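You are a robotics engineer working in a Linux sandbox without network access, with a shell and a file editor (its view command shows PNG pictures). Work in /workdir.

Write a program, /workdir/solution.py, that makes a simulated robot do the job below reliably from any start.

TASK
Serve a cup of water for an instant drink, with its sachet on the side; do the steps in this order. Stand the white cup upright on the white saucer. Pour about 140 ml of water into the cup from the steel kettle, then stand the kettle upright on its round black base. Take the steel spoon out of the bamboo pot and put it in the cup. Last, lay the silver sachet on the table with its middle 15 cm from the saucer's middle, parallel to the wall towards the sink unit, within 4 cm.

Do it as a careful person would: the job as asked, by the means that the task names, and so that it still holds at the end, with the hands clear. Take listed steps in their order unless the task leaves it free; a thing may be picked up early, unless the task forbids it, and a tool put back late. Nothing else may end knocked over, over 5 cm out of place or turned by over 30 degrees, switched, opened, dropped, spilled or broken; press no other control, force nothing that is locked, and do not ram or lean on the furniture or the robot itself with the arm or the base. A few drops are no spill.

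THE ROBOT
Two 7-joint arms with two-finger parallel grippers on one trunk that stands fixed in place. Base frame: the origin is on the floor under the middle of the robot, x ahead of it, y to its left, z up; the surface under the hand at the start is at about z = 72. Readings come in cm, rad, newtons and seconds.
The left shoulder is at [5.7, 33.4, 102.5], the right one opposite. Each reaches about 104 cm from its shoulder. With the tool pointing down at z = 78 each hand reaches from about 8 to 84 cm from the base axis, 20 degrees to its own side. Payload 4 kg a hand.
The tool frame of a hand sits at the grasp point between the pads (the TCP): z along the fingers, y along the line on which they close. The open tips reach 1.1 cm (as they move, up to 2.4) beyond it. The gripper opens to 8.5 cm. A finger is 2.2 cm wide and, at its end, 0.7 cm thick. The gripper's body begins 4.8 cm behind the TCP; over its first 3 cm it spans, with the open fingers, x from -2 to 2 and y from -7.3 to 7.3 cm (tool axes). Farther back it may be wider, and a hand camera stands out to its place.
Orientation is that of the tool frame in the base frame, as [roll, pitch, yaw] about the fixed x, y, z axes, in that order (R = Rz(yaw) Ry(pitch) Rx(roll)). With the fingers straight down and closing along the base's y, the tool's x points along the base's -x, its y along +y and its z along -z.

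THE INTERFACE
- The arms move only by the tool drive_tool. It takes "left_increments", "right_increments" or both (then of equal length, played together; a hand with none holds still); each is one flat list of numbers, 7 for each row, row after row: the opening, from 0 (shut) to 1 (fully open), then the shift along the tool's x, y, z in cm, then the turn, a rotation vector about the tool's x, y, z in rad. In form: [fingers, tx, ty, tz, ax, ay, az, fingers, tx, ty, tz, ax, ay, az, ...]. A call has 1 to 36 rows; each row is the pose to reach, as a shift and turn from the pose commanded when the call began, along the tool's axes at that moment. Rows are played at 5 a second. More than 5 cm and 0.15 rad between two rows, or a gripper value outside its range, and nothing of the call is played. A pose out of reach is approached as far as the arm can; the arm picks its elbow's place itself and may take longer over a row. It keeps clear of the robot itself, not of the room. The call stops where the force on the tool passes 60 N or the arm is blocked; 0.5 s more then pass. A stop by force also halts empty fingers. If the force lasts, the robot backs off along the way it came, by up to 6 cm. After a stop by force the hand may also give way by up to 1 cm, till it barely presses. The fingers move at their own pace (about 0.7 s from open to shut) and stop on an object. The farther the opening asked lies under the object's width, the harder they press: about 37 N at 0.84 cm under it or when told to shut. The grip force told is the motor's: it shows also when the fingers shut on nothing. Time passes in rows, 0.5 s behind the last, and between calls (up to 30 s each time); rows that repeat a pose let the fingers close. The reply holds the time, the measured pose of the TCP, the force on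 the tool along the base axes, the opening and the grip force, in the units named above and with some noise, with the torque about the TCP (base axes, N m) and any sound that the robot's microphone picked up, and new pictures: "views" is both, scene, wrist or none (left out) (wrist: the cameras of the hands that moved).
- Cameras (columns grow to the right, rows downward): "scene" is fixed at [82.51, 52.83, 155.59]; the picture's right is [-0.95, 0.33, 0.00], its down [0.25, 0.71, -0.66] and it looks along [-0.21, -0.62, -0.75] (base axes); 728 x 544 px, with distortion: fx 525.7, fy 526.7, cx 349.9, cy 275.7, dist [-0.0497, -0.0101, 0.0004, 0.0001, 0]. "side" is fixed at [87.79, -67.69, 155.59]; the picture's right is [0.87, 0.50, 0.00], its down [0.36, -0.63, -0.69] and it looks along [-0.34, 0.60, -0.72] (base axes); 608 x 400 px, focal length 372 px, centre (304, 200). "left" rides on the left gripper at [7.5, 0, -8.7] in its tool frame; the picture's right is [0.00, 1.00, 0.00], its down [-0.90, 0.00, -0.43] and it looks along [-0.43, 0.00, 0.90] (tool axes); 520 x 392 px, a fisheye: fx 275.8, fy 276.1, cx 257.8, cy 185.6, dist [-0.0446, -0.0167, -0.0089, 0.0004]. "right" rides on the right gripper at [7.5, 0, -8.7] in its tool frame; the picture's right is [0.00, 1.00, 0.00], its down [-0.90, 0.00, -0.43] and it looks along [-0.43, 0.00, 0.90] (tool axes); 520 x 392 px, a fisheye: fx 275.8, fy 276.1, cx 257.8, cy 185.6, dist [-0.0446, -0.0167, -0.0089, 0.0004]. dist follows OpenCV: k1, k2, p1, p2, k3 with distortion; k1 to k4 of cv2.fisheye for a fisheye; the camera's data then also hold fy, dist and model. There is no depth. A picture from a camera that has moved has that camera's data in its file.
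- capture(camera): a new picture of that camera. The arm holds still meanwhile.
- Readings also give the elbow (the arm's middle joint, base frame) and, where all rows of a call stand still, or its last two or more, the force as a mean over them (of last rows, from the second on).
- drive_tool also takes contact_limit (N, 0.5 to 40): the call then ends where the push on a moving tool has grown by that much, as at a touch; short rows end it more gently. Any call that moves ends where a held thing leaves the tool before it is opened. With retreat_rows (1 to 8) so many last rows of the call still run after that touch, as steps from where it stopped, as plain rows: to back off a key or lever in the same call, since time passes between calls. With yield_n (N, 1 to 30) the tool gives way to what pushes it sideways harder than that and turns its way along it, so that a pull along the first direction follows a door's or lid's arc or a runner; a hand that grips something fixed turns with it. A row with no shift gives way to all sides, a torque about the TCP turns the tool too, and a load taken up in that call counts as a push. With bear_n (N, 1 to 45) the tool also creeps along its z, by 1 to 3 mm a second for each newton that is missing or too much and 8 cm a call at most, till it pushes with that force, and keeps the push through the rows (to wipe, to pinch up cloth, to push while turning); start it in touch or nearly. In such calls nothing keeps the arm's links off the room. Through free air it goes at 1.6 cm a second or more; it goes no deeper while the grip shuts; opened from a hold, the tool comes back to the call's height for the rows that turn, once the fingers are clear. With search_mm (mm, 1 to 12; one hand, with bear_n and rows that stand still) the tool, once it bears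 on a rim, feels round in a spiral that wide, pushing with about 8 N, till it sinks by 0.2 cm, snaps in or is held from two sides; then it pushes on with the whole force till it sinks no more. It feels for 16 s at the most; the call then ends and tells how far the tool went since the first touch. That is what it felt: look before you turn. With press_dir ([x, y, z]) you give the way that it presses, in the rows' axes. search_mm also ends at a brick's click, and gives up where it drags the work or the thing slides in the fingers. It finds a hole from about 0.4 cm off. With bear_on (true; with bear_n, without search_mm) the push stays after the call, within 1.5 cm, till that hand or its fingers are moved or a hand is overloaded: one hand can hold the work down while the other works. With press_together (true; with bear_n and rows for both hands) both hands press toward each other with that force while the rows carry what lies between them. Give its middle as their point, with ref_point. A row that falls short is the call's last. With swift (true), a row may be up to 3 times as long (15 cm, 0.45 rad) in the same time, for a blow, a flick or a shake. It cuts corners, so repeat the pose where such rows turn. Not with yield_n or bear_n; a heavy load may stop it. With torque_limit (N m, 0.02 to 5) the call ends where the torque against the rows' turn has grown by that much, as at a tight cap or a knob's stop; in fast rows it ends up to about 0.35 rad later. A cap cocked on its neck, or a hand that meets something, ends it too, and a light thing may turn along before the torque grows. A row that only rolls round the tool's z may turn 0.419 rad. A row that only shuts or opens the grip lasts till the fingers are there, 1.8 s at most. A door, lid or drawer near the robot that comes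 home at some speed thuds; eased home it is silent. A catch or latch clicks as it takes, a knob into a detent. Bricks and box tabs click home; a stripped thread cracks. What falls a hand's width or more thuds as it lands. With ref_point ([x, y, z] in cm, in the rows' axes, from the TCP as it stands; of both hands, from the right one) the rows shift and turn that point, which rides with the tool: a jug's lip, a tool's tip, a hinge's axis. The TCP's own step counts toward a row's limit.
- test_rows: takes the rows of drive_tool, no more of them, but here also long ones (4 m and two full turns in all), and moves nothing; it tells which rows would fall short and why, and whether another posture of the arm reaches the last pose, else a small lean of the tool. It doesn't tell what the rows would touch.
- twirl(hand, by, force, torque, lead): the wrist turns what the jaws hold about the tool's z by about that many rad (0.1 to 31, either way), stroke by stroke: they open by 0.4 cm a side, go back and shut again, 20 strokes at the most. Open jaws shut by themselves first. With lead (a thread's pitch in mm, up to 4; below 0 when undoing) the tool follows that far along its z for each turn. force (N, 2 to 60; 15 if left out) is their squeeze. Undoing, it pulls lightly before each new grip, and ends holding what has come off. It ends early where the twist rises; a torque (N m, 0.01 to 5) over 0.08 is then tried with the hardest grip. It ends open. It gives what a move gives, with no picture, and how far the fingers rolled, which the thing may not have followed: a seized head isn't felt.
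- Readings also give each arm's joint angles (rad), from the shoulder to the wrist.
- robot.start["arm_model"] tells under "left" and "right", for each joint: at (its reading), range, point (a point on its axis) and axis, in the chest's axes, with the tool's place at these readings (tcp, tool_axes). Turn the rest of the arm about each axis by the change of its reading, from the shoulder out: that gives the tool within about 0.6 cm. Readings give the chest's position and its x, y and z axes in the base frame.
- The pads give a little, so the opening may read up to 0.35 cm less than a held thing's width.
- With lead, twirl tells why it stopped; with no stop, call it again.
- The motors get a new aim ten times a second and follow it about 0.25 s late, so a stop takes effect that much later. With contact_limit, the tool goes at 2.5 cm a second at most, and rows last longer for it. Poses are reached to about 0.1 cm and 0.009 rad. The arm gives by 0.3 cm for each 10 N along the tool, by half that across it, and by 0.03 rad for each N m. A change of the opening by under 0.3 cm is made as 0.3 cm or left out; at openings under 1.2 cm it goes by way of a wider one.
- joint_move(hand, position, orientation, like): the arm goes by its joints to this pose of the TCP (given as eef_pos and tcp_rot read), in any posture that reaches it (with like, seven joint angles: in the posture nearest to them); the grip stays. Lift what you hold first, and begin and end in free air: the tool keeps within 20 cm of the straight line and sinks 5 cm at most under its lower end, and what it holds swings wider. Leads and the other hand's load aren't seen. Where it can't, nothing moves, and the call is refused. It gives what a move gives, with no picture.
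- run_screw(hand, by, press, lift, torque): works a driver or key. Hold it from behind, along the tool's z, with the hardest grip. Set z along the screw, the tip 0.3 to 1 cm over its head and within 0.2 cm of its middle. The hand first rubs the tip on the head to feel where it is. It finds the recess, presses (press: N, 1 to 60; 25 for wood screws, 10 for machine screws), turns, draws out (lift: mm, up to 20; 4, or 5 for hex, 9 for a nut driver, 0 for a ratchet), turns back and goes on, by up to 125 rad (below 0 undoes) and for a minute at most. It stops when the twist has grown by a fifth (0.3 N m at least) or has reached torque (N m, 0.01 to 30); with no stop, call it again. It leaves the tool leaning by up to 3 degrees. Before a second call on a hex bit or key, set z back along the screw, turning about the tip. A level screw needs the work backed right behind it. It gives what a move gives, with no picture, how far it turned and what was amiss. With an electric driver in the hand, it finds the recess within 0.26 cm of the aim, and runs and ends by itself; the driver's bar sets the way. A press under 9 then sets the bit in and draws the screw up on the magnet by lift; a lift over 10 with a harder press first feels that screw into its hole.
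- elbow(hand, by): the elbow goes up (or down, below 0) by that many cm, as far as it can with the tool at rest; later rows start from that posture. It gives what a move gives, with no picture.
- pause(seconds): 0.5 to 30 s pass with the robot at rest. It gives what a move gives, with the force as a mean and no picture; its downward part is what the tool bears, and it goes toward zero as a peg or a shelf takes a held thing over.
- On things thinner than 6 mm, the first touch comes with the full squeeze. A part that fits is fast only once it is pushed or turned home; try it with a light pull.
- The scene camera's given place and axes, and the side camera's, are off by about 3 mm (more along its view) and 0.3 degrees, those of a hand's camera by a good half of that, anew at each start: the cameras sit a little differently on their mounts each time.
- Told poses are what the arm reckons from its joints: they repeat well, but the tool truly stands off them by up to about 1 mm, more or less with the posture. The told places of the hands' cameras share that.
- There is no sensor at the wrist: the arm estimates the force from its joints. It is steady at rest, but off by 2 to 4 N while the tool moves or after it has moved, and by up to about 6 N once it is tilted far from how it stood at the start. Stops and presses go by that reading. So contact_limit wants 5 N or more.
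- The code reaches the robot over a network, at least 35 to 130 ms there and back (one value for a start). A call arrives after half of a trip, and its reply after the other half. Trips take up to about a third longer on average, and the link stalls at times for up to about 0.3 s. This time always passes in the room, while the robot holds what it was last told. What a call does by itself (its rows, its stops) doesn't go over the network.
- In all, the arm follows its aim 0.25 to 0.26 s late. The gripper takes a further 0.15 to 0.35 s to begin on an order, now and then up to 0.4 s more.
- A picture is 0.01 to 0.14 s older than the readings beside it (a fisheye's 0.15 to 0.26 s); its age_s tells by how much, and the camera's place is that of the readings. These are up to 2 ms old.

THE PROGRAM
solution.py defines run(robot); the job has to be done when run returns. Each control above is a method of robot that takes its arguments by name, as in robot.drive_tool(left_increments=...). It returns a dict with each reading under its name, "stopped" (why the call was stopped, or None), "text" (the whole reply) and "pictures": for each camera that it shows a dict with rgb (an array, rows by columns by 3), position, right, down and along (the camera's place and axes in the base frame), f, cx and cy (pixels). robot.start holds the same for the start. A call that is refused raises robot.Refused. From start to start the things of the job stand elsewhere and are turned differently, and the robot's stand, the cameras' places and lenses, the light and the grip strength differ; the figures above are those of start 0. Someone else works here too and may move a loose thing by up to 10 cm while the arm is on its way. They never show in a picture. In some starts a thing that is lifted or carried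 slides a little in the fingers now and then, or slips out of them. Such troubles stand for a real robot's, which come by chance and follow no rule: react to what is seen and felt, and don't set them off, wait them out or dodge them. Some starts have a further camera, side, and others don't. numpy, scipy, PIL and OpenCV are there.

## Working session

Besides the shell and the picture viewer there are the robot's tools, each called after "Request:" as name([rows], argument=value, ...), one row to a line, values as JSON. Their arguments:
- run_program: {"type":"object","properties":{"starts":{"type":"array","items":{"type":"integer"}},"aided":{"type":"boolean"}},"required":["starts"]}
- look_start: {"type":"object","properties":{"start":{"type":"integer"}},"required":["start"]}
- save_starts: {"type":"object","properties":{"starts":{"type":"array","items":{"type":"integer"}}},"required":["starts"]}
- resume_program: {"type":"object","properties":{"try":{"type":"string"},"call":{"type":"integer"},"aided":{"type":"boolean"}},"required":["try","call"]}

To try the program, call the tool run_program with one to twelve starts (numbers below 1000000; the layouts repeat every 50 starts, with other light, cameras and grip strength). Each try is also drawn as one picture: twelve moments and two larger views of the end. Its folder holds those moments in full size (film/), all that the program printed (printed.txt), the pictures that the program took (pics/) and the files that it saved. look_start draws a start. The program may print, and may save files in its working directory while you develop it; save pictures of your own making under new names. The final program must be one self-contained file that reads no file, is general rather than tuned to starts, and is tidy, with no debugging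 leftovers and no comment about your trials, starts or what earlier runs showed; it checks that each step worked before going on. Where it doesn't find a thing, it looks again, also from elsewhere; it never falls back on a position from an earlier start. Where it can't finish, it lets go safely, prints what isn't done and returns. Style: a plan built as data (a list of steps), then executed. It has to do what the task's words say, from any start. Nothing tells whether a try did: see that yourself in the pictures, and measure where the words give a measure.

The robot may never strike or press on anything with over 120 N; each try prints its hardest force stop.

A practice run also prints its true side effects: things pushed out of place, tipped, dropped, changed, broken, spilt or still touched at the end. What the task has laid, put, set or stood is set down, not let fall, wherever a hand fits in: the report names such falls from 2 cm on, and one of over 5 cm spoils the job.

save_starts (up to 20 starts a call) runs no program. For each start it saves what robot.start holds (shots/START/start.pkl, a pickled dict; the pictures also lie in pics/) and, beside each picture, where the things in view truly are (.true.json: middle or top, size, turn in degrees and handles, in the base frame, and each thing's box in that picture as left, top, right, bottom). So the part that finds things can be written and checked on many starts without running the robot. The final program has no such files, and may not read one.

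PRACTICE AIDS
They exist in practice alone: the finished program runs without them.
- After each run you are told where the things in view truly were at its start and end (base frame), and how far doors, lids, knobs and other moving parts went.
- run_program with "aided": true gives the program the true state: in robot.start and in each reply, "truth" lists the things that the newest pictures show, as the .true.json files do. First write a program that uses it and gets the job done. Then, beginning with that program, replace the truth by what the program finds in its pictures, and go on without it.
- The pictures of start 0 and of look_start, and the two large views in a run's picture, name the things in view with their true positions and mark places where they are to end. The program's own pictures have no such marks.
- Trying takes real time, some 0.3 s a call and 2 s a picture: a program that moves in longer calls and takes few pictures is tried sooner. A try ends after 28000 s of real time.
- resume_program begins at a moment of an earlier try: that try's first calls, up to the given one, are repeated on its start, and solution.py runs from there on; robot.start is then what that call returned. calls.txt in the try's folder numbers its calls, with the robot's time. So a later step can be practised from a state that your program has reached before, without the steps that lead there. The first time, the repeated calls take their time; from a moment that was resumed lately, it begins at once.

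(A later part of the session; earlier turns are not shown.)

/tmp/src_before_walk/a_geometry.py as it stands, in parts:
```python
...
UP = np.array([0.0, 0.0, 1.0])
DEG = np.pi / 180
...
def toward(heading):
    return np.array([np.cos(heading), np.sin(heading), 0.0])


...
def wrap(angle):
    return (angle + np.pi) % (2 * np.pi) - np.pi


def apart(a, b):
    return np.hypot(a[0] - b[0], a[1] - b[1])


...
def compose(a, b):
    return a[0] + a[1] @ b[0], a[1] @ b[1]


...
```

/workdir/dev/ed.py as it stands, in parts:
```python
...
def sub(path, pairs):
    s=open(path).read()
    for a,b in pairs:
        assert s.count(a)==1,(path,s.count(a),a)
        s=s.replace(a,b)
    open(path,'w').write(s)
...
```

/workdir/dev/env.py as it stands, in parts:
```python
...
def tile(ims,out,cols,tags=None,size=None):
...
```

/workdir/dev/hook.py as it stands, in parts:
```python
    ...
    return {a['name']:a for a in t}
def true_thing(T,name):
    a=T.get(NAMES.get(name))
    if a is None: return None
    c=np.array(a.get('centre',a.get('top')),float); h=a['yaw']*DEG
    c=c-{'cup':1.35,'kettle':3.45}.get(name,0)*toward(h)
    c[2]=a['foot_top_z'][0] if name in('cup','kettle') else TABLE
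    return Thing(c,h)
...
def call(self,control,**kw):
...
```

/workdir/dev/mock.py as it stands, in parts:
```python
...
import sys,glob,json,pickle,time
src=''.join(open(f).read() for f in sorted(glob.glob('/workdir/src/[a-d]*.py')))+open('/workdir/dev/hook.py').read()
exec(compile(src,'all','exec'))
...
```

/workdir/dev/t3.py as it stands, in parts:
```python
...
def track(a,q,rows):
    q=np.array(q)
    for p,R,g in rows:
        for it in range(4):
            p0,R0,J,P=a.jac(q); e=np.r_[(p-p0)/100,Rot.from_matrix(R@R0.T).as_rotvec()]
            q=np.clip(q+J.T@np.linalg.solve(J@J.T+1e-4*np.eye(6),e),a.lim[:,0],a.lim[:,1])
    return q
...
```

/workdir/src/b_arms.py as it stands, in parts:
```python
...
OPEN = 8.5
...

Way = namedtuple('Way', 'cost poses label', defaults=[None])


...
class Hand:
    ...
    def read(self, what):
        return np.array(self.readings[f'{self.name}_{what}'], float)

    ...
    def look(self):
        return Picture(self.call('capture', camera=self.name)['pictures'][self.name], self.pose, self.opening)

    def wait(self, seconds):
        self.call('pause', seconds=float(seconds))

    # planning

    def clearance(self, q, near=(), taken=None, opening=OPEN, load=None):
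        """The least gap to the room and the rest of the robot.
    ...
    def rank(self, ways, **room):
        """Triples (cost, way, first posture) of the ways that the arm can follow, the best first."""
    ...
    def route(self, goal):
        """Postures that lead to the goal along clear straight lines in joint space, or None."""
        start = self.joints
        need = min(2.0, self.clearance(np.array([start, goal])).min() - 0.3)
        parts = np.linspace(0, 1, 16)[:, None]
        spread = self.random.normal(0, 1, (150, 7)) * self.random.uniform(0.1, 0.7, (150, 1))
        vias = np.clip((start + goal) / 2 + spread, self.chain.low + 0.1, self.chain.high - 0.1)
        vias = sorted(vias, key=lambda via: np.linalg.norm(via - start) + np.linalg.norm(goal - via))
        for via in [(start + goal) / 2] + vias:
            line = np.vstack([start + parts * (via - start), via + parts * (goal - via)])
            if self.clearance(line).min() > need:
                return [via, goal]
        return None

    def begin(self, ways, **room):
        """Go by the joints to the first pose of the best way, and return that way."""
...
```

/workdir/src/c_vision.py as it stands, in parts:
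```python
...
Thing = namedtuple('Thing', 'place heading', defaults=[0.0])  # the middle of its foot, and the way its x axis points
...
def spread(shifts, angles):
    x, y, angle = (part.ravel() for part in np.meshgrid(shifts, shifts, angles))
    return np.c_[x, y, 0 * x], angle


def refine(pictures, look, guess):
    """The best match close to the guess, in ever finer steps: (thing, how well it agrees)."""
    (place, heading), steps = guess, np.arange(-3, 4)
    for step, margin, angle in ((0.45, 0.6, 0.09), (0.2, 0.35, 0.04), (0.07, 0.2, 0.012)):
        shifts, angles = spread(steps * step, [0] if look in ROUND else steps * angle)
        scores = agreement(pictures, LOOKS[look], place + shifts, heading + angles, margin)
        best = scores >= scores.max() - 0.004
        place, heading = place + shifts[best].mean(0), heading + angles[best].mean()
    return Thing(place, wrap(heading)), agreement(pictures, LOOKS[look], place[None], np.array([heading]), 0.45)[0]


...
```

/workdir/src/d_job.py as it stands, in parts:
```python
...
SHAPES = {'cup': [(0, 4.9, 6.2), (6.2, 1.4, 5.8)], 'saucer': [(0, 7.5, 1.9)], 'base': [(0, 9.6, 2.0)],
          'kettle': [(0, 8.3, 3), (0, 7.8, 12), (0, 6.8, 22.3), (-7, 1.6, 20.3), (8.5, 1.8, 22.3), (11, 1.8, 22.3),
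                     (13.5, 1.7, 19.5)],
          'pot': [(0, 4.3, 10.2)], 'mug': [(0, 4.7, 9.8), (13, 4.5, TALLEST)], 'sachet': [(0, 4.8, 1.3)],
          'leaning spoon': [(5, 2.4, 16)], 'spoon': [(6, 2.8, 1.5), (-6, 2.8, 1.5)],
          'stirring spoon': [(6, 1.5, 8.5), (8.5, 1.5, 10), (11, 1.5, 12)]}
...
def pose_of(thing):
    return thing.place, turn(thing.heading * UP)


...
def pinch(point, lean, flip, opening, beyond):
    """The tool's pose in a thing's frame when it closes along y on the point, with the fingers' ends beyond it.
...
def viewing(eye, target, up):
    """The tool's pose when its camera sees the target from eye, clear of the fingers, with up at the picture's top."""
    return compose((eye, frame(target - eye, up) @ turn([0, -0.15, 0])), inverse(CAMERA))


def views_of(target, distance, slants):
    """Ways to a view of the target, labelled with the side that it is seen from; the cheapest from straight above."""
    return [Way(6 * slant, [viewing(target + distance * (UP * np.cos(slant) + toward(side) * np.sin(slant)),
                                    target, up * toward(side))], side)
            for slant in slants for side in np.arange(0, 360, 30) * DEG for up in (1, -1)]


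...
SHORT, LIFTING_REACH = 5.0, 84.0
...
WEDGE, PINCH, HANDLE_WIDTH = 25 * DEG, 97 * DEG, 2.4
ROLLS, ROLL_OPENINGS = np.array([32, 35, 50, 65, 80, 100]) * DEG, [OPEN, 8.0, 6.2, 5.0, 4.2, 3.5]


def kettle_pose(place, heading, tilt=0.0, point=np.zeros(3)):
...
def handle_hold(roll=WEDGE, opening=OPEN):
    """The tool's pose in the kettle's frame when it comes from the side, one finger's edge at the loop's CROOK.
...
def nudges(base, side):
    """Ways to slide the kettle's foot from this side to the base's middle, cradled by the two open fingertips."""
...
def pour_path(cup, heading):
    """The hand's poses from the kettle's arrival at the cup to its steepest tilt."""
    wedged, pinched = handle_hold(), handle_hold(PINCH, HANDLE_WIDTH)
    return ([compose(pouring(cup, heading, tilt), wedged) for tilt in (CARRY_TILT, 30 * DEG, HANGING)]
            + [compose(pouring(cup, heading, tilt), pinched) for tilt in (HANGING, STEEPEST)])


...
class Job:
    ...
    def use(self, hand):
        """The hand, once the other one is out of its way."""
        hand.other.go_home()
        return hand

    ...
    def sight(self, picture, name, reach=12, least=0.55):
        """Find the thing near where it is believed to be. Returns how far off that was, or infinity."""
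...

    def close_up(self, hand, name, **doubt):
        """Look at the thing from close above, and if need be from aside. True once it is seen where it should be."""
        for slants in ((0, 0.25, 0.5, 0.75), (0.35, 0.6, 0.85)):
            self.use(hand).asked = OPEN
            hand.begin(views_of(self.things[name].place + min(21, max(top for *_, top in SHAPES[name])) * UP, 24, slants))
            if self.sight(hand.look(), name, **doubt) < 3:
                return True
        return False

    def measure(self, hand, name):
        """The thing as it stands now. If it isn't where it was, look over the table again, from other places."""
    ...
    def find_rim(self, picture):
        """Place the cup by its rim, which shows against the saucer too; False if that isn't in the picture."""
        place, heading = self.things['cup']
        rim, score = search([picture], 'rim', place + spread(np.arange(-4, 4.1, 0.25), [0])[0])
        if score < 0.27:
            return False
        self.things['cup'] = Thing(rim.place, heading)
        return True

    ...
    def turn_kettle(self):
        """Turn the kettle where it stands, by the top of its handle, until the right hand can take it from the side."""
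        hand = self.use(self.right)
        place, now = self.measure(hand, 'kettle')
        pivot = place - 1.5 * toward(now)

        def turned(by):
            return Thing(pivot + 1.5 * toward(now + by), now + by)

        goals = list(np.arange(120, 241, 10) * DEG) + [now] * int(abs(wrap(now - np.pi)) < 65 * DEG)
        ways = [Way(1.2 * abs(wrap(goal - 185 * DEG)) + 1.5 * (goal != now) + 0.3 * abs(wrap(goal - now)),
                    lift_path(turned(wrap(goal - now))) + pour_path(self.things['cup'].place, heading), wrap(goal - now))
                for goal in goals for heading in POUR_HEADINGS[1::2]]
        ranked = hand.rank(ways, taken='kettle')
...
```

Request:
run_program(starts=[66], aided=true)

```text
start 66: the program ran to its end; ended at 231 s after 186 calls; force stops 0; side effects: none; picture: runs/039_start66/film.png
truly, at the start (base frame, cm): cup middle [44.3, 14.6, 75.0], turned 82.0 degrees; saucer middle [65.3, -3.0, 72.9], turned -90.0 degrees; electric kettle middle [46.7, -33.9, 82.9], turned -15.0 degrees; kettle base top [100.1, -12.7, 73.6], turned -18.0 degrees; spoon middle [73.7, 21.1, 79.9], turned 142.0 degrees; drink sachet middle [81.9, -3.3, 72.5], turned -108.0 degrees; pale worktable top top [72.7, -9.0, 72.0], turned -90.0 degrees; kettle lid middle [43.3, -33.0, 92.6], turned to -0.0 degrees (shut 0.0, open 78.0); kettle switch middle [53.6, -35.8, 93.7], turned to 0.0 degrees (shut 0.0, open 14.0); bamboo pot middle [75.0, 20.0, 77.0], turned -90.0 degrees
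truly, at the end (base frame, cm): cup middle [64.7, -2.2, 75.5], turned 90.0 degrees; saucer middle [64.5, -3.0, 72.9], turned -92.0 degrees; electric kettle middle [46.7, -33.9, 82.9], turned -15.0 degrees; kettle base top [100.1, -12.7, 73.6], turned -18.0 degrees; spoon middle [73.7, 21.1, 79.9], turned 142.0 degrees; drink sachet middle [81.9, -3.3, 72.5], turned -108.0 degrees; pale worktable top top [72.7, -9.0, 72.0], turned -90.0 degrees; kettle lid middle [43.3, -33.0, 92.6], turned to -0.0 degrees (shut 0.0, open 78.0); kettle switch middle [53.6, -35.8, 93.7], turned to 0.0 degrees (shut 0.0, open 14.0); tear strip middle [85.9, -4.5, 72.5], turned -108.0 degrees; bamboo pot middle [75.0, 20.0, 77.0], turned -90.0 degrees; kettle base middle [100.1, -12.7, 73.2], turned -18.0 degrees
truly, parts that move: kettle lid turns from 0 (shut) to 78 (open) degrees: -0 at the start, -0 to -0 on the way, -0 at the end; kettle switch turns from 0 (shut) to 14 (open) degrees: 0 at the start, 0 to 0 on the way, 0 at the end
  held#9 inside of the cup 0.38 err 0.2
  see#10 saucer off 0.1 sc 0.48 err 0.3 0
T the left arm finds no clear way
  see#15 saucer off 7.2 sc 0.64 err 0.2 0
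misput 7.5 1 True off 0.1 tilt 0 [65.3, -3.0, 72.9]
T the saucer seems to have moved
  see#22 saucer off 10.3 sc 0.63 err 0.2 0
misput 10 1 True off 0.2 tilt 0 [64.9, -3.0, 72.9]
  rim#26 True [-0.34  0.25  0.  ]
T the saucer seems to have moved
  see#29 saucer off 5.8 sc 0.97 err 0.2 0
misput 6 1 True off 0.6 tilt 2 [64.8, -2.9, 72.9]
  held#34 inside of the cup 0.38 err 0.3
  see#36 saucer off 9.3 sc 0.71 err 0.3 0
  rim#38 False [-0.4  -0.87  3.4 ]
  rim#39 True [0.31 1.81 3.4 ]
misput 9 1 False off 10.0 tilt 27 [64.5, -2.9, 72.9]
  see#41 cup off 1.1 sc 0.70 err 0.8 0
  held#42 inside of the cup 0.44 err 0.8
  see#43 saucer off 0.5 sc 0.52 err 0.4 0
  see#49 saucer off 0.2 sc 0.50 err 0.3 0
 redo True 0 90.0 [64.5, -3.0, 72.9]
```

```bash
cd /workdir && cat src/[a-d]*.py > /tmp/final.py && cat > dev/lint.py <<'E'
import ast,re,sys,glob
s=''.join(open(f).read() for f in sorted(glob.glob('/workdir/src/[a-d]*.py'))); t=ast.parse(s)
names=set()
for n in ast.walk(t):
    if isinstance(n,(ast.FunctionDef,ast.ClassDef)): names.add(n.name)
    if isinstance(n,ast.Name) and isinstance(n.ctx,ast.Store): names.add(n.id)
    if isinstance(n,ast.Attribute) and isinstance(n.ctx,ast.Store): names.add(n.attr)
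print('once:',[n for n in sorted(names) if len(re.findall(r'\b'+n+r'\b',s))<2])
for f in ast.walk(t):
    if isinstance(f,ast.FunctionDef):
        st={n.id for n in ast.walk(f) if isinstance(n,ast.Name) and isinstance(n.ctx,ast.Store)}|{a.arg for a in f.args.args}
        ld={n.id for n in ast.walk(f) if isinstance(n,ast.Name) and isinstance(n.ctx,ast.Load)}
        if st-ld-{'_','self'}: print(f.name,st-ld-{'_','self'})
for f in sorted(glob.glob('/workdir/src/[a-d]*.py')):
    for i,l in enumerate(open(f),1):
        if len(l)>121: print(f[13:],i,len(l)-1,l.rstrip())
print(len(s.splitlines()),'lines')
E
python3 dev/lint.py; grep -n "\.wait(\|self\.random\|'wood'\|'bare'" src/*.py | cut -c1-120
```

```text
once: ['run', 'wait']
b_arms.py 179 132         seeds = self.random.uniform([-1.6, 0.1, -2.0, 0.8, -1, 0.8, -2.7], [0.6, 1.8, 0.6, 2.0, 1, 1.8, 2.7], (len(ways), tries, 7))
b_arms.py 242 121         if (miss.max() < 0.5 and np.abs(track[-1] - route[-1]).max() < 0.7 and np.abs(np.diff(track, axis=0)).max() < 0.4
b_arms.py 258 123         stopped = self.call('drive_tool', **{f'{self.name}_increments': [float(n) for n in numbers]}, **options)['stopped']
c_vision.py 108 122         return np.stack([self.data['cx'] + self.data['f'] * x * scale, self.data['cy'] + self.data['fy'] * y * scale], -1)
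d_job.py 154 134         start, home, away = (compose(pose_of(Thing(base, side)), pinch([6.3 + 1.1 * np.cos(lean) + out, 0, 1.9], lean, flip, OPEN, 0))
d_job.py 182 135 LEANS = [(lean * DEG, flip) for lean, flip in ((0, 0), (11, 0), (22, 0), (33, 0), (0, 1), (11, 1), (22, 1), (36, 1), (50, 1), (62, 1))]
d_job.py 246 121         thing, score = search([picture], name, place + spread(np.arange(-reach, reach + 0.1, min(1, reach / 2)), [0])[0])
d_job.py 257 122             hand.begin(views_of(self.things[name].place + min(21, max(top for *_, top in SHAPES[name])) * UP, 24, slants))
d_job.py 272 121         """Give up the try, unless this sign cast doubt on this very place before and the thing was found there again."""
d_job.py 299 121         return all(name in self.things for name in ('saucer', 'cup', 'kettle', 'base', 'pot', 'leaning spoon', 'sachet'))
d_job.py 377 121                     lift_path(turned(wrap(goal - now))) + pour_path(self.things['cup'].place, heading), wrap(goal - now))
d_job.py 420 123         holds += [(handle_hold(PINCH, max(opening, HANDLE_WIDTH)), opening) for opening in (3.2, 2.8, 2.4, 2, 1.6, 1.2, 0)]
d_job.py 430 122         beside, inside, seated, tipped, lifted = hand.begin(ways, burden=burden, near=['base'], taken='kettle').poses[1:6]
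d_job.py 456 128         views = [Way(abs(abs(side - heading) - 110 * DEG), [viewing(cup + 16 * toward(side) + 22 * UP, cup + 4 * UP, UP)], side)
d_job.py 524 136         ranked = hand.rank([way for side in np.arange(150, 211, 12) * DEG for way in nudges(base, side)], near=['base'], taken='kettle')
d_job.py 591 123             cost += sum(0.3 * max(0, 20 - apart(end, place)) for place in (self.sachet_place, self.things['sachet'].place))
1344 lines
src/b_arms.py:98:        self.random = np.random.default_rng(0)
src/b_arms.py:179:        seeds = self.random.uniform([-1.6, 0.1, -2.0, 0.8, -1, 0.8, -2.7], [0.6, 1.8, 0.6, 2.0, 1, 1.8
src/b_arms.py:192:        spread = self.random.normal(0, 1, (150, 7)) * self.random.uniform(0.1, 0.7, (150, 1))
src/c_vision.py:47:    'handle': [Part('dark', 3, HANDLE), Part('bare', 2, HANDLE + [2.6, 0, 0.7])],
src/c_vision.py:54:    'leaning spoon': [Part('bare', 1, *sides([-2.8, 0.75, 1.0], [2.2, 0.3, 8.5])),
src/c_vision.py:79:        cues = {'wood': np.minimum(-grey, (light - 0.3) / 0.1), 'grey': grey, 'light': bright, 'shade
src/c_vision.py:82:                'bare': (light - 0.2) / 0.1, 'green': np.minimum((tint - 0.35) / 0.1, (light - 0.2) /
src/c_vision.py:167:    wood = np.max([picture.sample(picture.cues['wood'], grid) for picture in pictures], 0)
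```

```bash
cd /workdir && export OMP_NUM_THREADS=1 && cp -r src /tmp/src_pre_tidy && python3 - <<'E'
exec(open('dev/ed.py').read())
sub('src/b_arms.py',[
("""        seeds = self.random.uniform([-1.6, 0.1, -2.0, 0.8, -1, 0.8, -2.7], [0.6, 1.8, 0.6, 2.0, 1, 1.8, 2.7], (len(ways), tries, 7))
""","""        seeds = self.random.uniform(*USUAL_JOINTS, (len(ways), tries, 7))
"""),
("""
Way = namedtuple""","""USUAL_JOINTS = [-1.6, 0.1, -2.0, 0.8, -1.0, 0.8, -2.7], [0.6, 1.8, 0.6, 2.0, 1.0, 1.8, 2.7]  # from, to

Way = namedtuple"""),
("""        if (miss.max() < 0.5 and np.abs(track[-1] - route[-1]).max() < 0.7 and np.abs(np.diff(track, axis=0)).max() < 0.4
                and self.clearance(track).min() > min(1.5, self.clearance(line).min() - 0.3)):
""","""        smooth = miss.max() < 0.5 and np.abs(np.diff(track, axis=0)).max() < 0.4
        if (smooth and np.abs(track[-1] - route[-1]).max() < 0.7
                and self.clearance(track).min() > min(1.5, self.clearance(line).min() - 0.3)):
"""),
("""        stopped = self.call('drive_tool', **{f'{self.name}_increments': [float(n) for n in numbers]}, **options)['stopped']
""","""        options[f'{self.name}_increments'] = [float(number) for number in numbers]
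        stopped = self.call('drive_tool', **options)['stopped']
"""),
("""    def wait(self, seconds):
        self.call('pause', seconds=float(seconds))

""",""),
("spread = self.random.normal","detours = self.random.normal"),("(start + goal) / 2 + spread,","(start + goal) / 2 + detours,")])
sub('src/c_vision.py',[
("""        return np.stack([self.data['cx'] + self.data['f'] * x * scale, self.data['cy'] + self.data['fy'] * y * scale], -1)
""","""        lens = self.data
        return np.stack([lens['cx'] + lens['f'] * x * scale, lens['cy'] + lens['fy'] * y * scale], -1)
"""),
("""def refine(pictures""","""def around(place, reach, step):
    return place + spread(np.arange(-reach, reach + step / 2, step), [0])[0]


def refine(pictures""")])
sub('src/d_job.py',[
("""        start, home, away = (compose(pose_of(Thing(base, side)), pinch([6.3 + 1.1 * np.cos(lean) + out, 0, 1.9], lean, flip, OPEN, 0))
                             for out in (SHORT + 3, 0, 5))
""","""        touches = [pinch([6.3 + 1.1 * np.cos(lean) + out, 0, 1.9], lean, flip, OPEN, 0) for out in (SHORT + 3, 0, 5)]
        start, home, away = (compose(pose_of(Thing(base, side)), touch) for touch in touches)
"""),
("""LEANS = [(lean * DEG, flip) for lean, flip in ((0, 0), (11, 0), (22, 0), (33, 0), (0, 1), (11, 1), (22, 1), (36, 1), (50, 1), (62, 1))]
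""","""LEANS = [(lean * DEG, 0) for lean in (0, 11, 22, 33)] + [(lean * DEG, 1) for lean in (0, 11, 22, 36, 50, 62)]
"""),
("place + spread(np.arange(-reach, reach + 0.1, min(1, reach / 2)), [0])[0])","around(place, reach, min(1, reach / 2)))"),
("place + spread(np.arange(-4, 4.1, 0.25), [0])[0])","around(place, 4, 0.25))"),
("""        for slants in ((0, 0.25, 0.5, 0.75), (0.35, 0.6, 0.85)):
            self.use(hand).asked = OPEN
            hand.begin(views_of(self.things[name].place + min(21, max(top for *_, top in SHAPES[name])) * UP, 24, slants))
            if self.sight(hand.look(), name, **doubt) < 3:
""","""        height = min(21, max(top for *_, top in SHAPES[name]))
        for slants in ((0, 0.25, 0.5, 0.75), (0.35, 0.6, 0.85)):
            self.use(hand).asked = OPEN
            hand.begin(views_of(self.things[name].place + height * UP, 24, slants))
            if self.sight(hand.look(), name, reach) < 3:
"""),("def close_up(self, hand, name, **doubt):","def close_up(self, hand, name, reach=12):"),
('''"""Give up the try, unless this sign cast doubt on this very place before and the thing was found there again."""''','''"""Begin anew, unless this sign cast doubt on this very place before and the thing was found there again."""'''),
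("""        return all(name in self.things for name in ('saucer', 'cup', 'kettle', 'base', 'pot', 'leaning spoon', 'sachet'))
""","""        return {'saucer', 'cup', 'kettle', 'base', 'pot', 'leaning spoon', 'sachet'} <= set(self.things)
"""),
("""        place, now = self.measure(hand, 'kettle')
        pivot = place - 1.5 * toward(now)
""","""        place, now = self.measure(hand, 'kettle')
        pivot, cup = place - 1.5 * toward(now), self.things['cup'].place
"""),
("pour_path(self.things['cup'].place, heading), wrap(goal - now))","pour_path(cup, heading), wrap(goal - now))"),
("""        holds += [(handle_hold(PINCH, max(opening, HANDLE_WIDTH)), opening) for opening in (3.2, 2.8, 2.4, 2, 1.6, 1.2, 0)]
""","""        holds += [(handle_hold(PINCH, max(opening, HANDLE_WIDTH)), opening) for opening in PINCH_OPENINGS]
"""),
("""[OPEN, 8.0, 6.2, 5.0, 4.2, 3.5]
""","""[OPEN, 8.0, 6.2, 5.0, 4.2, 3.5]
PINCH_OPENINGS = [3.2, 2.8, 2.4, 2.0, 1.6, 1.2, 0.0]
"""),
("""        beside, inside, seated, tipped, lifted = hand.begin(ways, burden=burden, near=['base'], taken='kettle').poses[1:6]
""","""        way = hand.begin(ways, burden=burden, near=['base'], taken='kettle')
        beside, inside, seated, tipped, lifted = way.poses[1:6]
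"""),
("""        views = [Way(abs(abs(side - heading) - 110 * DEG), [viewing(cup + 16 * toward(side) + 22 * UP, cup + 4 * UP, UP)], side)
""","""        views = [Way(abs(abs(side - heading) - 110 * DEG),
                     [viewing(cup + 16 * toward(side) + 22 * UP, cup + 4 * UP, UP)], side)
"""),
("""        ranked = hand.rank([way for side in np.arange(150, 211, 12) * DEG for way in nudges(base, side)], near=['base'], taken='kettle')
        sides = {way.label: cost for cost, way, _ in ranked[::-1]}
""","""        ways = [way for side in np.arange(150, 211, 12) * DEG for way in nudges(base, side)]
        sides = {way.label: cost for cost, way, _ in hand.rank(ways, near=['base'], taken='kettle')[::-1]}
"""),
("""            cost += sum(0.3 * max(0, 20 - apart(end, place)) for place in (self.sachet_place, self.things['sachet'].place))
""","""            cost += sum(0.3 * max(0, 20 - apart(end, at)) for at in (self.sachet_place, self.things['sachet'].place))
""")])
sub('dev/hook.py',[("def true_thing(T,name):","Hand.wait=lambda s,t:s.call('pause',seconds=float(t))\ndef true_thing(T,name):")])
E
python3 dev/lint.py; N=40 dev/mockall.sh $(cat dev/steps)
```

```text
once: ['run']
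1353 lines
bad []
bad []
mean sim 382.2 max 470
```

```bash
cd /workdir && cat src/[a-d]*.py > solution.py && python3 -c "import ast;ast.parse(open('solution.py').read())"
```

```text
(no output)
```

Request:
run_program(starts=[201,202,203,204,205,206,207,208,209,210])

```text
start 201: the program ran to its end; ended at 461 s after 260 calls; force stops 0; side effects: none; picture: runs/040_start201/film.png
truly, at the start (base frame, cm): cup middle [54.5, 38.1, 75.0], turned 6.0 degrees; saucer middle [42.6, -7.7, 72.9], turned -90.0 degrees; electric kettle middle [47.4, -40.3, 82.9], turned -30.0 degrees; kettle base top [90.6, -21.6, 73.6], turned -114.0 degrees; spoon middle [73.7, 16.1, 79.9], turned 142.0 degrees; drink sachet middle [63.4, 0.7, 72.5], turned -41.0 degrees; pale worktable top top [72.7, -14.0, 72.0], turned -90.0 degrees; kettle lid middle [44.4, -38.6, 92.6], turned to -0.0 degrees (shut 0.0, open 78.0); kettle switch middle [53.6, -43.8, 93.7], turned to 0.0 degrees (shut 0.0, open 14.0); tear strip middle [66.1, 3.8, 72.5], turned -41.0 degrees
truly, at the end (base frame, cm): cup middle [43.8, -7.7, 75.5], turned 4.0 degrees; saucer middle [42.6, -7.7, 72.9], turned -90.0 degrees; electric kettle middle [89.2, -19.3, 84.5], turned 129.0 degrees; kettle base top [91.0, -21.7, 73.6], turned -114.0 degrees; spoon middle [43.1, -3.6, 78.1], turned -100.0 degrees; drink sachet middle [43.0, -23.3, 72.5], turned 49.0 degrees; pale worktable top top [72.7, -14.0, 72.0], turned -90.0 degrees; tear strip middle [39.9, -20.6, 72.5], turned 49.0 degrees
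truly, parts that move: kettle lid turns from 0 (shut) to 78 (open) degrees: -0 at the start, -0 to -0 on the way, -0 at the end; kettle switch turns from 0 (shut) to 14 (open) degrees: 0 at the start, 0 to 0 on the way, 0 at the end
The cup is served.

start 202: the program ran to its end; ended at 461 s after 265 calls; force stops 0; side effects: none; picture: runs/040_start202/film.png
truly, at the start (base frame, cm): cup middle [44.7, 48.5, 75.0], turned 159.0 degrees; saucer middle [35.7, -3.2, 72.9], turned -90.0 degrees; electric kettle middle [43.2, -27.5, 82.9], turned 54.0 degrees; kettle base top [88.8, -31.9, 73.6], turned -1.0 degrees; spoon middle [68.7, 21.1, 79.9], turned 142.0 degrees; drink sachet middle [69.4, -16.7, 72.5], turned -82.0 degrees; pale worktable top top [67.7, -9.0, 72.0], turned -90.0 degrees; kettle switch middle [47.4, -21.7, 93.7], turned to 0.0 degrees (shut 0.0, open 14.0); kettle lid middle [41.1, -30.3, 92.6], turned to -0.0 degrees (shut 0.0, open 78.0); bamboo pot middle [70.0, 20.0, 77.0], turned -90.0 degrees
truly, at the end (base frame, cm): cup middle [34.7, -3.0, 75.5], turned 160.0 degrees; saucer middle [35.7, -3.2, 72.9], turned -90.0 degrees; electric kettle middle [88.5, -28.9, 84.5], turned 98.0 degrees; kettle base top [89.0, -32.0, 73.6], turned -2.0 degrees; spoon middle [38.4, 0.0, 78.1], turned -121.0 degrees; drink sachet middle [36.0, -17.6, 72.5], turned -172.0 degrees; pale worktable top top [67.7, -9.0, 72.0], turned -90.0 degrees; tear strip middle [36.6, -21.6, 72.5], turned -172.0 degrees; kitchen scale tare button middle [63.4, -75.5, 73.9], slid to -0.0 (shut 0.0, open 0.2)
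truly, parts that move: kettle switch turns from 0 (shut) to 14 (open) degrees: 0 at the start, 0 to 0 on the way, 0 at the end; kettle lid turns from 0 (shut) to 78 (open) degrees: -0 at the start, -0 to -0 on the way, -0 at the end; kitchen scale tare button slides from 0 (shut) to 2 (open) mm: -0 at the start, -0 to -0 on the way, -0 at the end
The cup is served.

start 203: the program ran to its end; ended at 555 s after 324 calls; force stops 0; side effects: none; picture: runs/040_start203/film.png
truly, at the start (base frame, cm): cup middle [41.3, 23.9, 75.0], turned -113.0 degrees; saucer middle [64.1, 1.2, 72.9], turned -90.0 degrees; electric kettle middle [53.2, -31.2, 82.9], turned -133.0 degrees; kettle base top [93.4, -20.3, 73.6], turned 103.0 degrees; spoon middle [73.7, 21.1, 79.9], turned 142.0 degrees; drink sachet middle [70.8, -22.2, 72.5], turned 100.0 degrees; pale worktable top top [72.7, -9.0, 72.0], turned -90.0 degrees; kettle lid middle [55.6, -28.6, 92.6], turned to -0.0 degrees (shut 0.0, open 78.0); kettle switch middle [48.3, -36.4, 93.7], turned to 0.0 degrees (shut 0.0, open 14.0); tear strip middle [66.8, -22.9, 72.5], turned 100.0 degrees
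truly, at the end (base frame, cm): cup middle [63.6, -0.1, 75.5], turned -114.0 degrees; saucer middle [64.1, 1.2, 72.9], turned -90.0 degrees; electric kettle middle [90.0, -19.3, 85.2], turned 157.0 degrees; kettle base top [97.6, -19.2, 73.6], turned 95.0 degrees; spoon middle [68.1, 2.8, 78.1], turned -160.0 degrees; drink sachet middle [64.7, -14.4, 72.5], turned 54.0 degrees; pale worktable top top [72.7, -9.0, 72.0], turned -90.0 degrees
truly, parts that move: kettle lid turns from 0 (shut) to 78 (open) degrees: -0 at the start, -0 to -0 on the way, -0 at the end; kettle switch turns from 0 (shut) to 14 (open) degrees: 0 at the start, 0 to 0 on the way, -0 at the end; kitchen scale tare button slides from 0 (shut) to 2 (open) mm: -0 at the start, -0 to -0 on the way, -0 at the end
Trouble while trying to put the spoon in the cup: the left fingers closed to 0.0 cm.
The cup is served.

start 204: the program ran to its end; ended at 494 s after 281 calls; force stops 0; side effects: none; picture: runs/040_start204/film.png
truly, at the start (base frame, cm): cup middle [46.8, 34.2, 75.0], turned 92.0 degrees; saucer middle [52.5, 3.0, 72.9], turned -90.0 degrees; electric kettle middle [55.2, -33.5, 82.9], turned 53.0 degrees; kettle base top [93.8, -36.9, 73.6], turned -9.0 degrees; spoon middle [73.7, 16.1, 79.9], turned 142.0 degrees; drink sachet middle [94.5, 0.2, 72.5], turned 166.0 degrees; pale worktable top top [72.7, -14.0, 72.0], turned -90.0 degrees; kettle switch middle [59.5, -27.8, 93.7], turned to 0.0 degrees (shut 0.0, open 14.0); kettle lid middle [53.0, -36.3, 92.6], turned to -0.0 degrees (shut 0.0, open 78.0); bamboo pot middle [75.0, 15.0, 77.0], turned -90.0 degrees
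truly, at the end (base frame, cm): cup middle [52.5, 4.1, 75.5], turned 94.0 degrees; saucer middle [52.5, 3.0, 72.9], turned -90.0 degrees; electric kettle middle [93.1, -34.2, 84.5], turned 115.0 degrees; kettle base top [94.3, -37.0, 73.6], turned -9.0 degrees; spoon middle [56.3, 3.7, 79.1], turned -162.0 degrees; drink sachet middle [52.3, -11.6, 72.5], turned -148.0 degrees; pale worktable top top [72.7, -14.0, 72.0], turned -90.0 degrees
truly, parts that move: kettle switch turns from 0 (shut) to 14 (open) degrees: 0 at the start, 0 to 0 on the way, 0 at the end; kettle lid turns from 0 (shut) to 78 (open) degrees: -0 at the start, -0 to -0 on the way, -0 at the end
The cup is served.

start 205: the program ran to its end; ended at 458 s after 289 calls; force stops 0; side effects: none; picture: runs/040_start205/film.png
truly, at the start (base frame, cm): cup middle [55.2, 45.0, 75.0], turned 52.0 degrees; saucer middle [56.5, 5.5, 72.9], turned -90.0 degrees; electric kettle middle [45.5, -27.0, 82.9], turned 64.0 degrees; kettle base top [82.4, -27.0, 73.6], turned 168.0 degrees; spoon middle [73.7, 21.1, 79.9], turned 142.0 degrees; drink sachet middle [91.6, 8.0, 72.5], turned -140.0 degrees; pale worktable top top [72.7, -9.0, 72.0], turned -90.0 degrees; kettle switch middle [48.7, -20.6, 93.7], turned to 0.0 degrees (shut 0.0, open 14.0); kettle lid middle [44.0, -30.1, 92.6], turned to -0.0 degrees (shut 0.0, open 78.0); bamboo pot middle [75.0, 20.0, 77.0], turned -90.0 degrees
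truly, at the end (base frame, cm): cup middle [57.2, 6.6, 75.5], turned 52.0 degrees; saucer middle [56.5, 5.5, 72.9], turned -90.0 degrees; electric kettle middle [80.0, -25.6, 84.5], turned 157.0 degrees; kettle base top [82.8, -26.9, 73.6], turned 168.0 degrees; spoon middle [60.6, 6.4, 78.1], turned -172.0 degrees; drink sachet middle [56.4, -9.3, 72.5], turned -138.0 degrees; pale worktable top top [72.7, -9.0, 72.0], turned -90.0 degrees; kettle switch middle [73.5, -22.8, 95.3], turned to 0.0 degrees (shut 0.0, open 14.0)
truly, parts that move: kettle switch turns from 0 (shut) to 14 (open) degrees: 0 at the start, 0 to 0 on the way, 0 at the end; kettle lid turns from 0 (shut) to 78 (open) degrees: -0 at the start, -0 to -0 on the way, -0 at the end; kitchen scale tare button slides from 0 (shut) to 2 (open) mm: -0 at the start, -0 to -0 on the way, -0 at the end
The cup is served.

start 206: the program ran to its end; ended at 369 s after 226 calls; force stops 0; side effects: none; picture: runs/040_start206/film.png
truly, at the start (base frame, cm): cup middle [47.5, 42.9, 75.0], turned -135.0 degrees; saucer middle [40.8, 9.9, 72.9], turned -90.0 degrees; electric kettle middle [43.1, -29.5, 82.9], turned -43.0 degrees; kettle base top [92.1, -18.5, 73.6], turned 87.0 degrees; spoon middle [68.7, 26.1, 79.9], turned 142.0 degrees; drink sachet middle [70.8, -8.3, 72.5], turned 85.0 degrees; pale worktable top top [67.7, -4.0, 72.0], turned -90.0 degrees; kettle lid middle [40.5, -27.1, 92.6], turned to -0.0 degrees (shut 0.0, open 78.0); kettle switch middle [48.3, -34.4, 93.7], turned to 0.0 degrees (shut 0.0, open 14.0); bamboo pot middle [70.0, 25.0, 77.0], turned -90.0 degrees; tear strip middle [66.7, -7.9, 72.5], turned 85.0 degrees
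truly, at the end (base frame, cm): cup middle [39.9, 8.7, 75.5], turned -137.0 degrees; saucer middle [40.8, 9.9, 72.9], turned -90.0 degrees; electric kettle middle [90.2, -16.0, 85.0], turned 143.0 degrees; kettle base top [92.2, -18.4, 73.6], turned 88.0 degrees; spoon middle [68.7, 26.1, 79.9], turned 142.0 degrees; drink sachet middle [60.5, 4.3, 72.5], turned 39.0 degrees; pale worktable top top [67.7, -4.0, 72.0], turned -90.0 degrees; kitchen scale tare button middle [63.4, -70.5, 73.9], slid to -0.0 (shut 0.0, open 0.2)
truly, parts that move: kettle lid turns from 0 (shut) to 78 (open) degrees: -0 at the start, -0 to -0 on the way, -0 at the end; kettle switch turns from 0 (shut) to 14 (open) degrees: 0 at the start, 0 to 0 on the way, -0 at the end; kitchen scale tare button slides from 0 (shut) to 2 (open) mm: -0 at the start, -0 to -0 on the way, -0 at the end
Trouble while trying to stand the kettle on its base: the right arm finds no clear way.
Trouble while trying to stand the kettle on its base: the right arm finds no clear way.
Trouble while trying to stand the kettle on its base: the right arm finds no clear way.
Not done: stand the kettle on its base; put the spoon in the cup; lay the sachet beside the saucer.

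start 207: the program ran to its end; ended at 557 s after 332 calls; force stops 0; side effects: none; picture: runs/040_start207/film.png
truly, at the start (base frame, cm): cup middle [34.4, 21.7, 75.0], turned 70.0 degrees; saucer middle [31.3, 0.6, 72.9], turned -90.0 degrees; electric kettle middle [40.5, -26.8, 82.9], turned 44.0 degrees; kettle base top [77.0, -28.7, 73.6], turned -156.0 degrees; spoon middle [58.7, 16.1, 79.9], turned 142.0 degrees; drink sachet middle [89.0, -9.5, 72.5], turned -140.0 degrees; pale worktable top top [57.7, -14.0, 72.0], turned -90.0 degrees; kettle switch middle [45.6, -21.8, 93.7], turned to 0.0 degrees (shut 0.0, open 14.0); kettle lid middle [38.0, -29.3, 92.6], turned to -0.0 degrees (shut 0.0, open 78.0); bamboo pot middle [60.0, 15.0, 77.0], turned -90.0 degrees; kettle base middle [77.0, -28.7, 73.2], turned -156.0 degrees
truly, at the end (base frame, cm): cup middle [31.7, 1.7, 75.5], turned 73.0 degrees; saucer middle [31.3, 0.6, 72.9], turned -90.0 degrees; electric kettle middle [74.7, -27.2, 84.5], turned 152.0 degrees; kettle base top [77.2, -28.7, 73.6], turned -157.0 degrees; spoon middle [35.2, 2.3, 78.1], turned -159.0 degrees; drink sachet middle [31.3, -14.0, 72.5], turned 175.0 degrees; pale worktable top top [57.7, -14.0, 72.0], turned -90.0 degrees; kettle switch middle [68.4, -23.8, 95.3], turned to 0.0 degrees (shut 0.0, open 14.0); kettle lid middle [77.8, -28.8, 94.2], turned to -0.0 degrees (shut 0.0, open 78.0); mug middle [73.0, -52.0, 76.7], turned -150.0 degrees; kitchen scale middle [62.0, -75.0, 72.9], turned -90.0 degrees; kitchen scale tare button middle [53.4, -80.5, 73.9], slid to -0.0 (shut 0.0, open 0.2)
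truly, parts that move: kettle switch turns from 0 (shut) to 14 (open) degrees: 0 at the start, 0 to 0 on the way, 0 at the end; kettle lid turns from 0 (shut) to 78 (open) degrees: -0 at the start, -0 to -0 on the way, -0 at the end; kitchen scale tare button slides from 0 (shut) to 2 (open) mm: -0 at the start, -0 to -0 on the way, -0 at the end
Trouble while trying to stand the cup on the saucer: the left fingers closed to 0.0 cm.
Trouble while trying to put the spoon in the cup: left hand: stopped in row 21 (left hand): the held thing left the tool; the commanded pose is now the measured one.
The cup is served.

start 208: the program ran to its end; ended at 413 s after 236 calls; force stops 0; side effects: none; picture: runs/040_start208/film.png
truly, at the start (base frame, cm): cup middle [42.6, 13.9, 75.0], turned 36.0 degrees; saucer middle [59.1, 3.8, 72.9], turned -90.0 degrees; electric kettle middle [60.4, -39.6, 82.9], turned 10.0 degrees; kettle base top [93.3, -29.8, 74.1], turned 62.0 degrees; spoon middle [73.7, 21.1, 79.9], turned 141.0 degrees; drink sachet middle [66.2, 15.5, 72.5], turned -99.0 degrees; pale worktable top top [72.7, -9.0, 72.0], turned -90.0 degrees; kettle lid middle [56.9, -40.2, 92.6], turned to -0.0 degrees (shut 0.0, open 78.0); kettle switch middle [67.4, -38.4, 93.7], turned to 0.0 degrees (shut 0.0, open 14.0)
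truly, at the end (base frame, cm): cup middle [60.4, 4.4, 75.5], turned 33.0 degrees; saucer middle [59.1, 3.8, 72.9], turned -90.0 degrees; electric kettle middle [90.5, -28.2, 85.4], turned 134.0 degrees; kettle base top [93.9, -30.0, 74.0], turned 63.0 degrees; spoon middle [73.7, 21.1, 79.9], turned 141.0 degrees; drink sachet middle [66.2, 15.5, 72.5], turned -99.0 degrees; pale worktable top top [72.7, -9.0, 72.0], turned -90.0 degrees
truly, parts that move: kettle lid turns from 0 (shut) to 78 (open) degrees: -0 at the start, -0 to -0 on the way, -0 at the end; kettle switch turns from 0 (shut) to 14 (open) degrees: 0 at the start, 0 to 0 on the way, -0 at the end; kitchen scale tare button slides from 0 (shut) to 2 (open) mm: -0 at the start, -0 to -0 on the way, -0 at the end
Not done: stand the kettle on its base; put the spoon in the cup; lay the sachet beside the saucer.

start 209: the program ran to its end; ended at 464 s after 269 calls; force stops 0; side effects: none; picture: runs/040_start209/film.png
truly, at the start (base frame, cm): cup middle [50.8, 33.8, 75.0], turned -67.0 degrees; saucer middle [48.0, -11.4, 72.9], turned -90.0 degrees; electric kettle middle [56.9, -35.3, 82.9], turned -34.0 degrees; kettle base top [96.6, -26.9, 73.6], turned 58.0 degrees; spoon middle [78.7, 16.1, 79.9], turned 141.0 degrees; drink sachet middle [65.6, 17.2, 72.5], turned 65.0 degrees; pale worktable top top [77.7, -14.0, 72.0], turned -90.0 degrees; kettle lid middle [54.0, -33.4, 92.6], turned to -0.0 degrees (shut 0.0, open 78.0); kettle switch middle [62.8, -39.3, 93.7], turned to 0.0 degrees (shut 0.0, open 14.0); tear strip middle [61.9, 18.9, 72.5], turned 65.0 degrees; bamboo pot middle [80.0, 15.0, 77.0], turned -90.0 degrees
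truly, at the end (base frame, cm): cup middle [48.7, -12.7, 75.5], turned -69.0 degrees; saucer middle [48.0, -11.4, 72.9], turned -90.0 degrees; electric kettle middle [93.6, -24.9, 85.0], turned 145.0 degrees; kettle base top [100.4, -27.6, 73.6], turned 48.0 degrees; spoon middle [52.5, -11.0, 78.1], turned -171.0 degrees; drink sachet middle [48.4, -27.3, 72.5], turned 20.0 degrees; pale worktable top top [77.7, -14.0, 72.0], turned -90.0 degrees; tear strip middle [47.0, -23.4, 72.5], turned 20.0 degrees
truly, parts that move: kettle lid turns from 0 (shut) to 78 (open) degrees: -0 at the start, -0 to -0 on the way, -0 at the end; kettle switch turns from 0 (shut) to 14 (open) degrees: 0 at the start, 0 to 0 on the way, 0 at the end; kitchen scale tare button slides from 0 (shut) to 2 (open) mm: -0 at the start, -0 to -0 on the way, -0 at the end
Trouble while trying to put the spoon in the cup: joint_move was refused: it found no way there; nothing moved.
The cup is served.

start 210: the program ran to its end; ended at 432 s after 261 calls; force stops 0; side effects: none; picture: runs/040_start210/film.png
truly, at the start (base frame, cm): cup middle [72.4, 37.2, 75.0], turned 161.0 degrees; saucer middle [56.5, -6.0, 72.9], turned -90.0 degrees; electric kettle middle [61.7, -37.7, 82.9], turned 59.0 degrees; kettle base top [98.8, -36.9, 73.6], turned 47.0 degrees; spoon middle [78.7, 16.1, 79.9], turned 142.0 degrees; drink sachet middle [92.1, -8.7, 72.5], turned 135.0 degrees; pale worktable top top [77.7, -14.0, 72.0], turned -90.0 degrees; kettle switch middle [65.4, -31.6, 93.7], turned to 0.0 degrees (shut 0.0, open 14.0); kettle lid middle [60.0, -40.7, 92.6], turned to -0.0 degrees (shut 0.0, open 78.0); bamboo pot middle [80.0, 15.0, 77.0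], turned -90.0 degrees
truly, at the end (base frame, cm): cup middle [55.4, -5.6, 75.5], turned 162.0 degrees; saucer middle [56.5, -6.0, 72.9], turned -90.0 degrees; electric kettle middle [98.7, -34.0, 84.5], turned 99.0 degrees; kettle base top [99.1, -37.1, 73.6], turned 46.0 degrees; spoon middle [60.6, -4.2, 78.1], turned -158.0 degrees; drink sachet middle [56.6, -20.0, 72.5], turned -179.0 degrees; pale worktable top top [77.7, -14.0, 72.0], turned -90.0 degrees; tear strip middle [56.7, -24.1, 72.5], turned -179.0 degrees
truly, parts that move: kettle switch turns from 0 (shut) to 14 (open) degrees: 0 at the start, 0 to 0 on the way, 0 at the end; kettle lid turns from 0 (shut) to 78 (open) degrees: -0 at the start, -0 to -0 on the way, -0 at the end
The cup is served.
```

```bash
cd /workdir; ls runs/040_start203 runs/040_start203/pics | head -30; head -c 600 runs/040_start203/calls.txt; for s in 203 206 208 209; do echo; echo $s; ls runs/040_start$s/pics | grep png | tr '\n' ' ' | sed 's/.png//g; s/_left/l/g; s/_right/r/g'; done
```

```text
runs/040_start203:
calls.txt
film
film.png
pics
printed.txt
solution.py

runs/040_start203/pics:
000_left.json
000_left.png
000_right.json
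000_right.png
000_scene.json
000_scene.png
000_side.json
000_side.png
008_left.json
008_left.png
011_left.json
011_left.png
019_right.json
019_right.png
023_right.json
023_right.png
027_right.json
027_right.png
033_left.json
033_left.png
037_left.json
1 5.5 s drive_tool
2 7.2 s joint_move
3 8.5 s drive_tool
4 9.9 s joint_move
5 10.8 s drive_tool
6 10.9 s capture
7 12.7 s drive_tool
8 13.5 s drive_tool
9 13.6 s capture
10 16.6 s joint_move
11 19.6 s joint_move
12 22.7 s joint_move
13 25.6 s joint_move
14 26.4 s drive_tool
15 26.6 s capture
16 28.2 s drive_tool
17 29.0 s drive_tool
18 29.2 s capture
19 33.7 s drive_tool
20 34.5 s drive_tool
21 34.6 s capture
22 36.8 s joint_move
23 38.8 s joint_move
24 42.8 s drive_tool
25 43.6 s drive_tool
26 43.7 s capture
27 44.9 s drive_tool
28 45.7 s drive_tool
29 45.8 s capture
30 48.9 s drive_tool
31 5
203
000l 000r 000_scene 000_side 008l 011l 019r 023r 027r 033l 037l 042r 047r 063l 066l 070l 076l 080l 088l 089l 094r 099r 109r 116r 128l 130l 132l 134l 136l 138l 140l 142l 144l 146l 148l 151l 153l 155l 157l 159l 161l 163l 165l 167l 169l 171l 174l 176l 178l 180l 182l 184l 186l 188l 190l 192l 210l 214r 219r 226r 247r 256r 265r 271l 274l 289l 290l 293l 297l 308l 311l 314l 317l 320l 323l 324l 328l 331l 335l 347l 350l 354l 367r 
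206
000l 000r 000_scene 000_side 007l 012l 025r 028r 032r 038l 042l 047r 052r 067l 070l 074l 080l 084l 092l 093l 098r 103r 115r 123r 134l 136l 138l 140l 142l 144l 146l 148l 150l 152l 154l 156l 159l 161l 163l 165l 167l 169l 171l 173l 175l 177l 179l 181l 183l 186l 188l 190l 192l 207l 212r 216r 225r 245r 250r 256r 261r 
208
000l 000r 000_scene 000_side 007l 011l 019r 022r 026r 032l 035l 039l 042l 046l 049l 055l 060l 068l 069l 074r 079r 092r 099r 111l 113l 115l 117l 119l 121l 123l 125l 127l 129l 132l 134l 136l 138l 140l 142l 144l 146l 148l 150l 153l 155l 157l 159l 161l 163l 165l 167l 169l 171l 173l 176l 178l 180l 182l 184l 200l 205r 208r 217r 239r 253r 263r 272r 
209
000l 000r 000_scene 000_side 008l 011l 019r 023r 027r 033l 037l 040l 044l 048l 051l 057l 062l 072l 073l 078r 083r 094r 102r 115l 117l 119l 121l 123l 125l 127l 129l 131l 134l 136l 138l 140l 142l 144l 146l 148l 150l 152l 155l 157l 159l 161l 163l 165l 167l 169l 187l 192r 195r 202r 222r 230l 233l 243l 246l 249l 252l 268l 269l 272l 276l 288l 291l 295l 308r 
```

```bash
cd /workdir && cat > dev/p.py <<'E'
"""sheet of a run's own pictures: python3 dev/p.py cols RUN:012r,013l ..."""
exec(open('/workdir/dev/env.py').read())
ims=[];tags=[]
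for a in sys.argv[2:]:
    run,names=a.split(':')
    for n in names.split(','):
        f=glob.glob(f'/workdir/runs/{run}/pics/{n[:-1]}_{n[-1]}*.png')[0]; ims.append(cv2.imread(f)[:,:,::-1]*1.25); tags.append(run[9:]+' '+n)
cols=int(sys.argv[1]); w=min(520,1560//cols); tile(ims,'/tmp/v.png',cols,tags,(w,w*392//520))
E
python3 dev/p.py 4 040_start203:219r,247r,256r,265r 040_start206:212r,245r,256r,261r 040_start208:205r,239r,253r,272r 040_start209:192r,222r,308r
```

```text
(no output)
```

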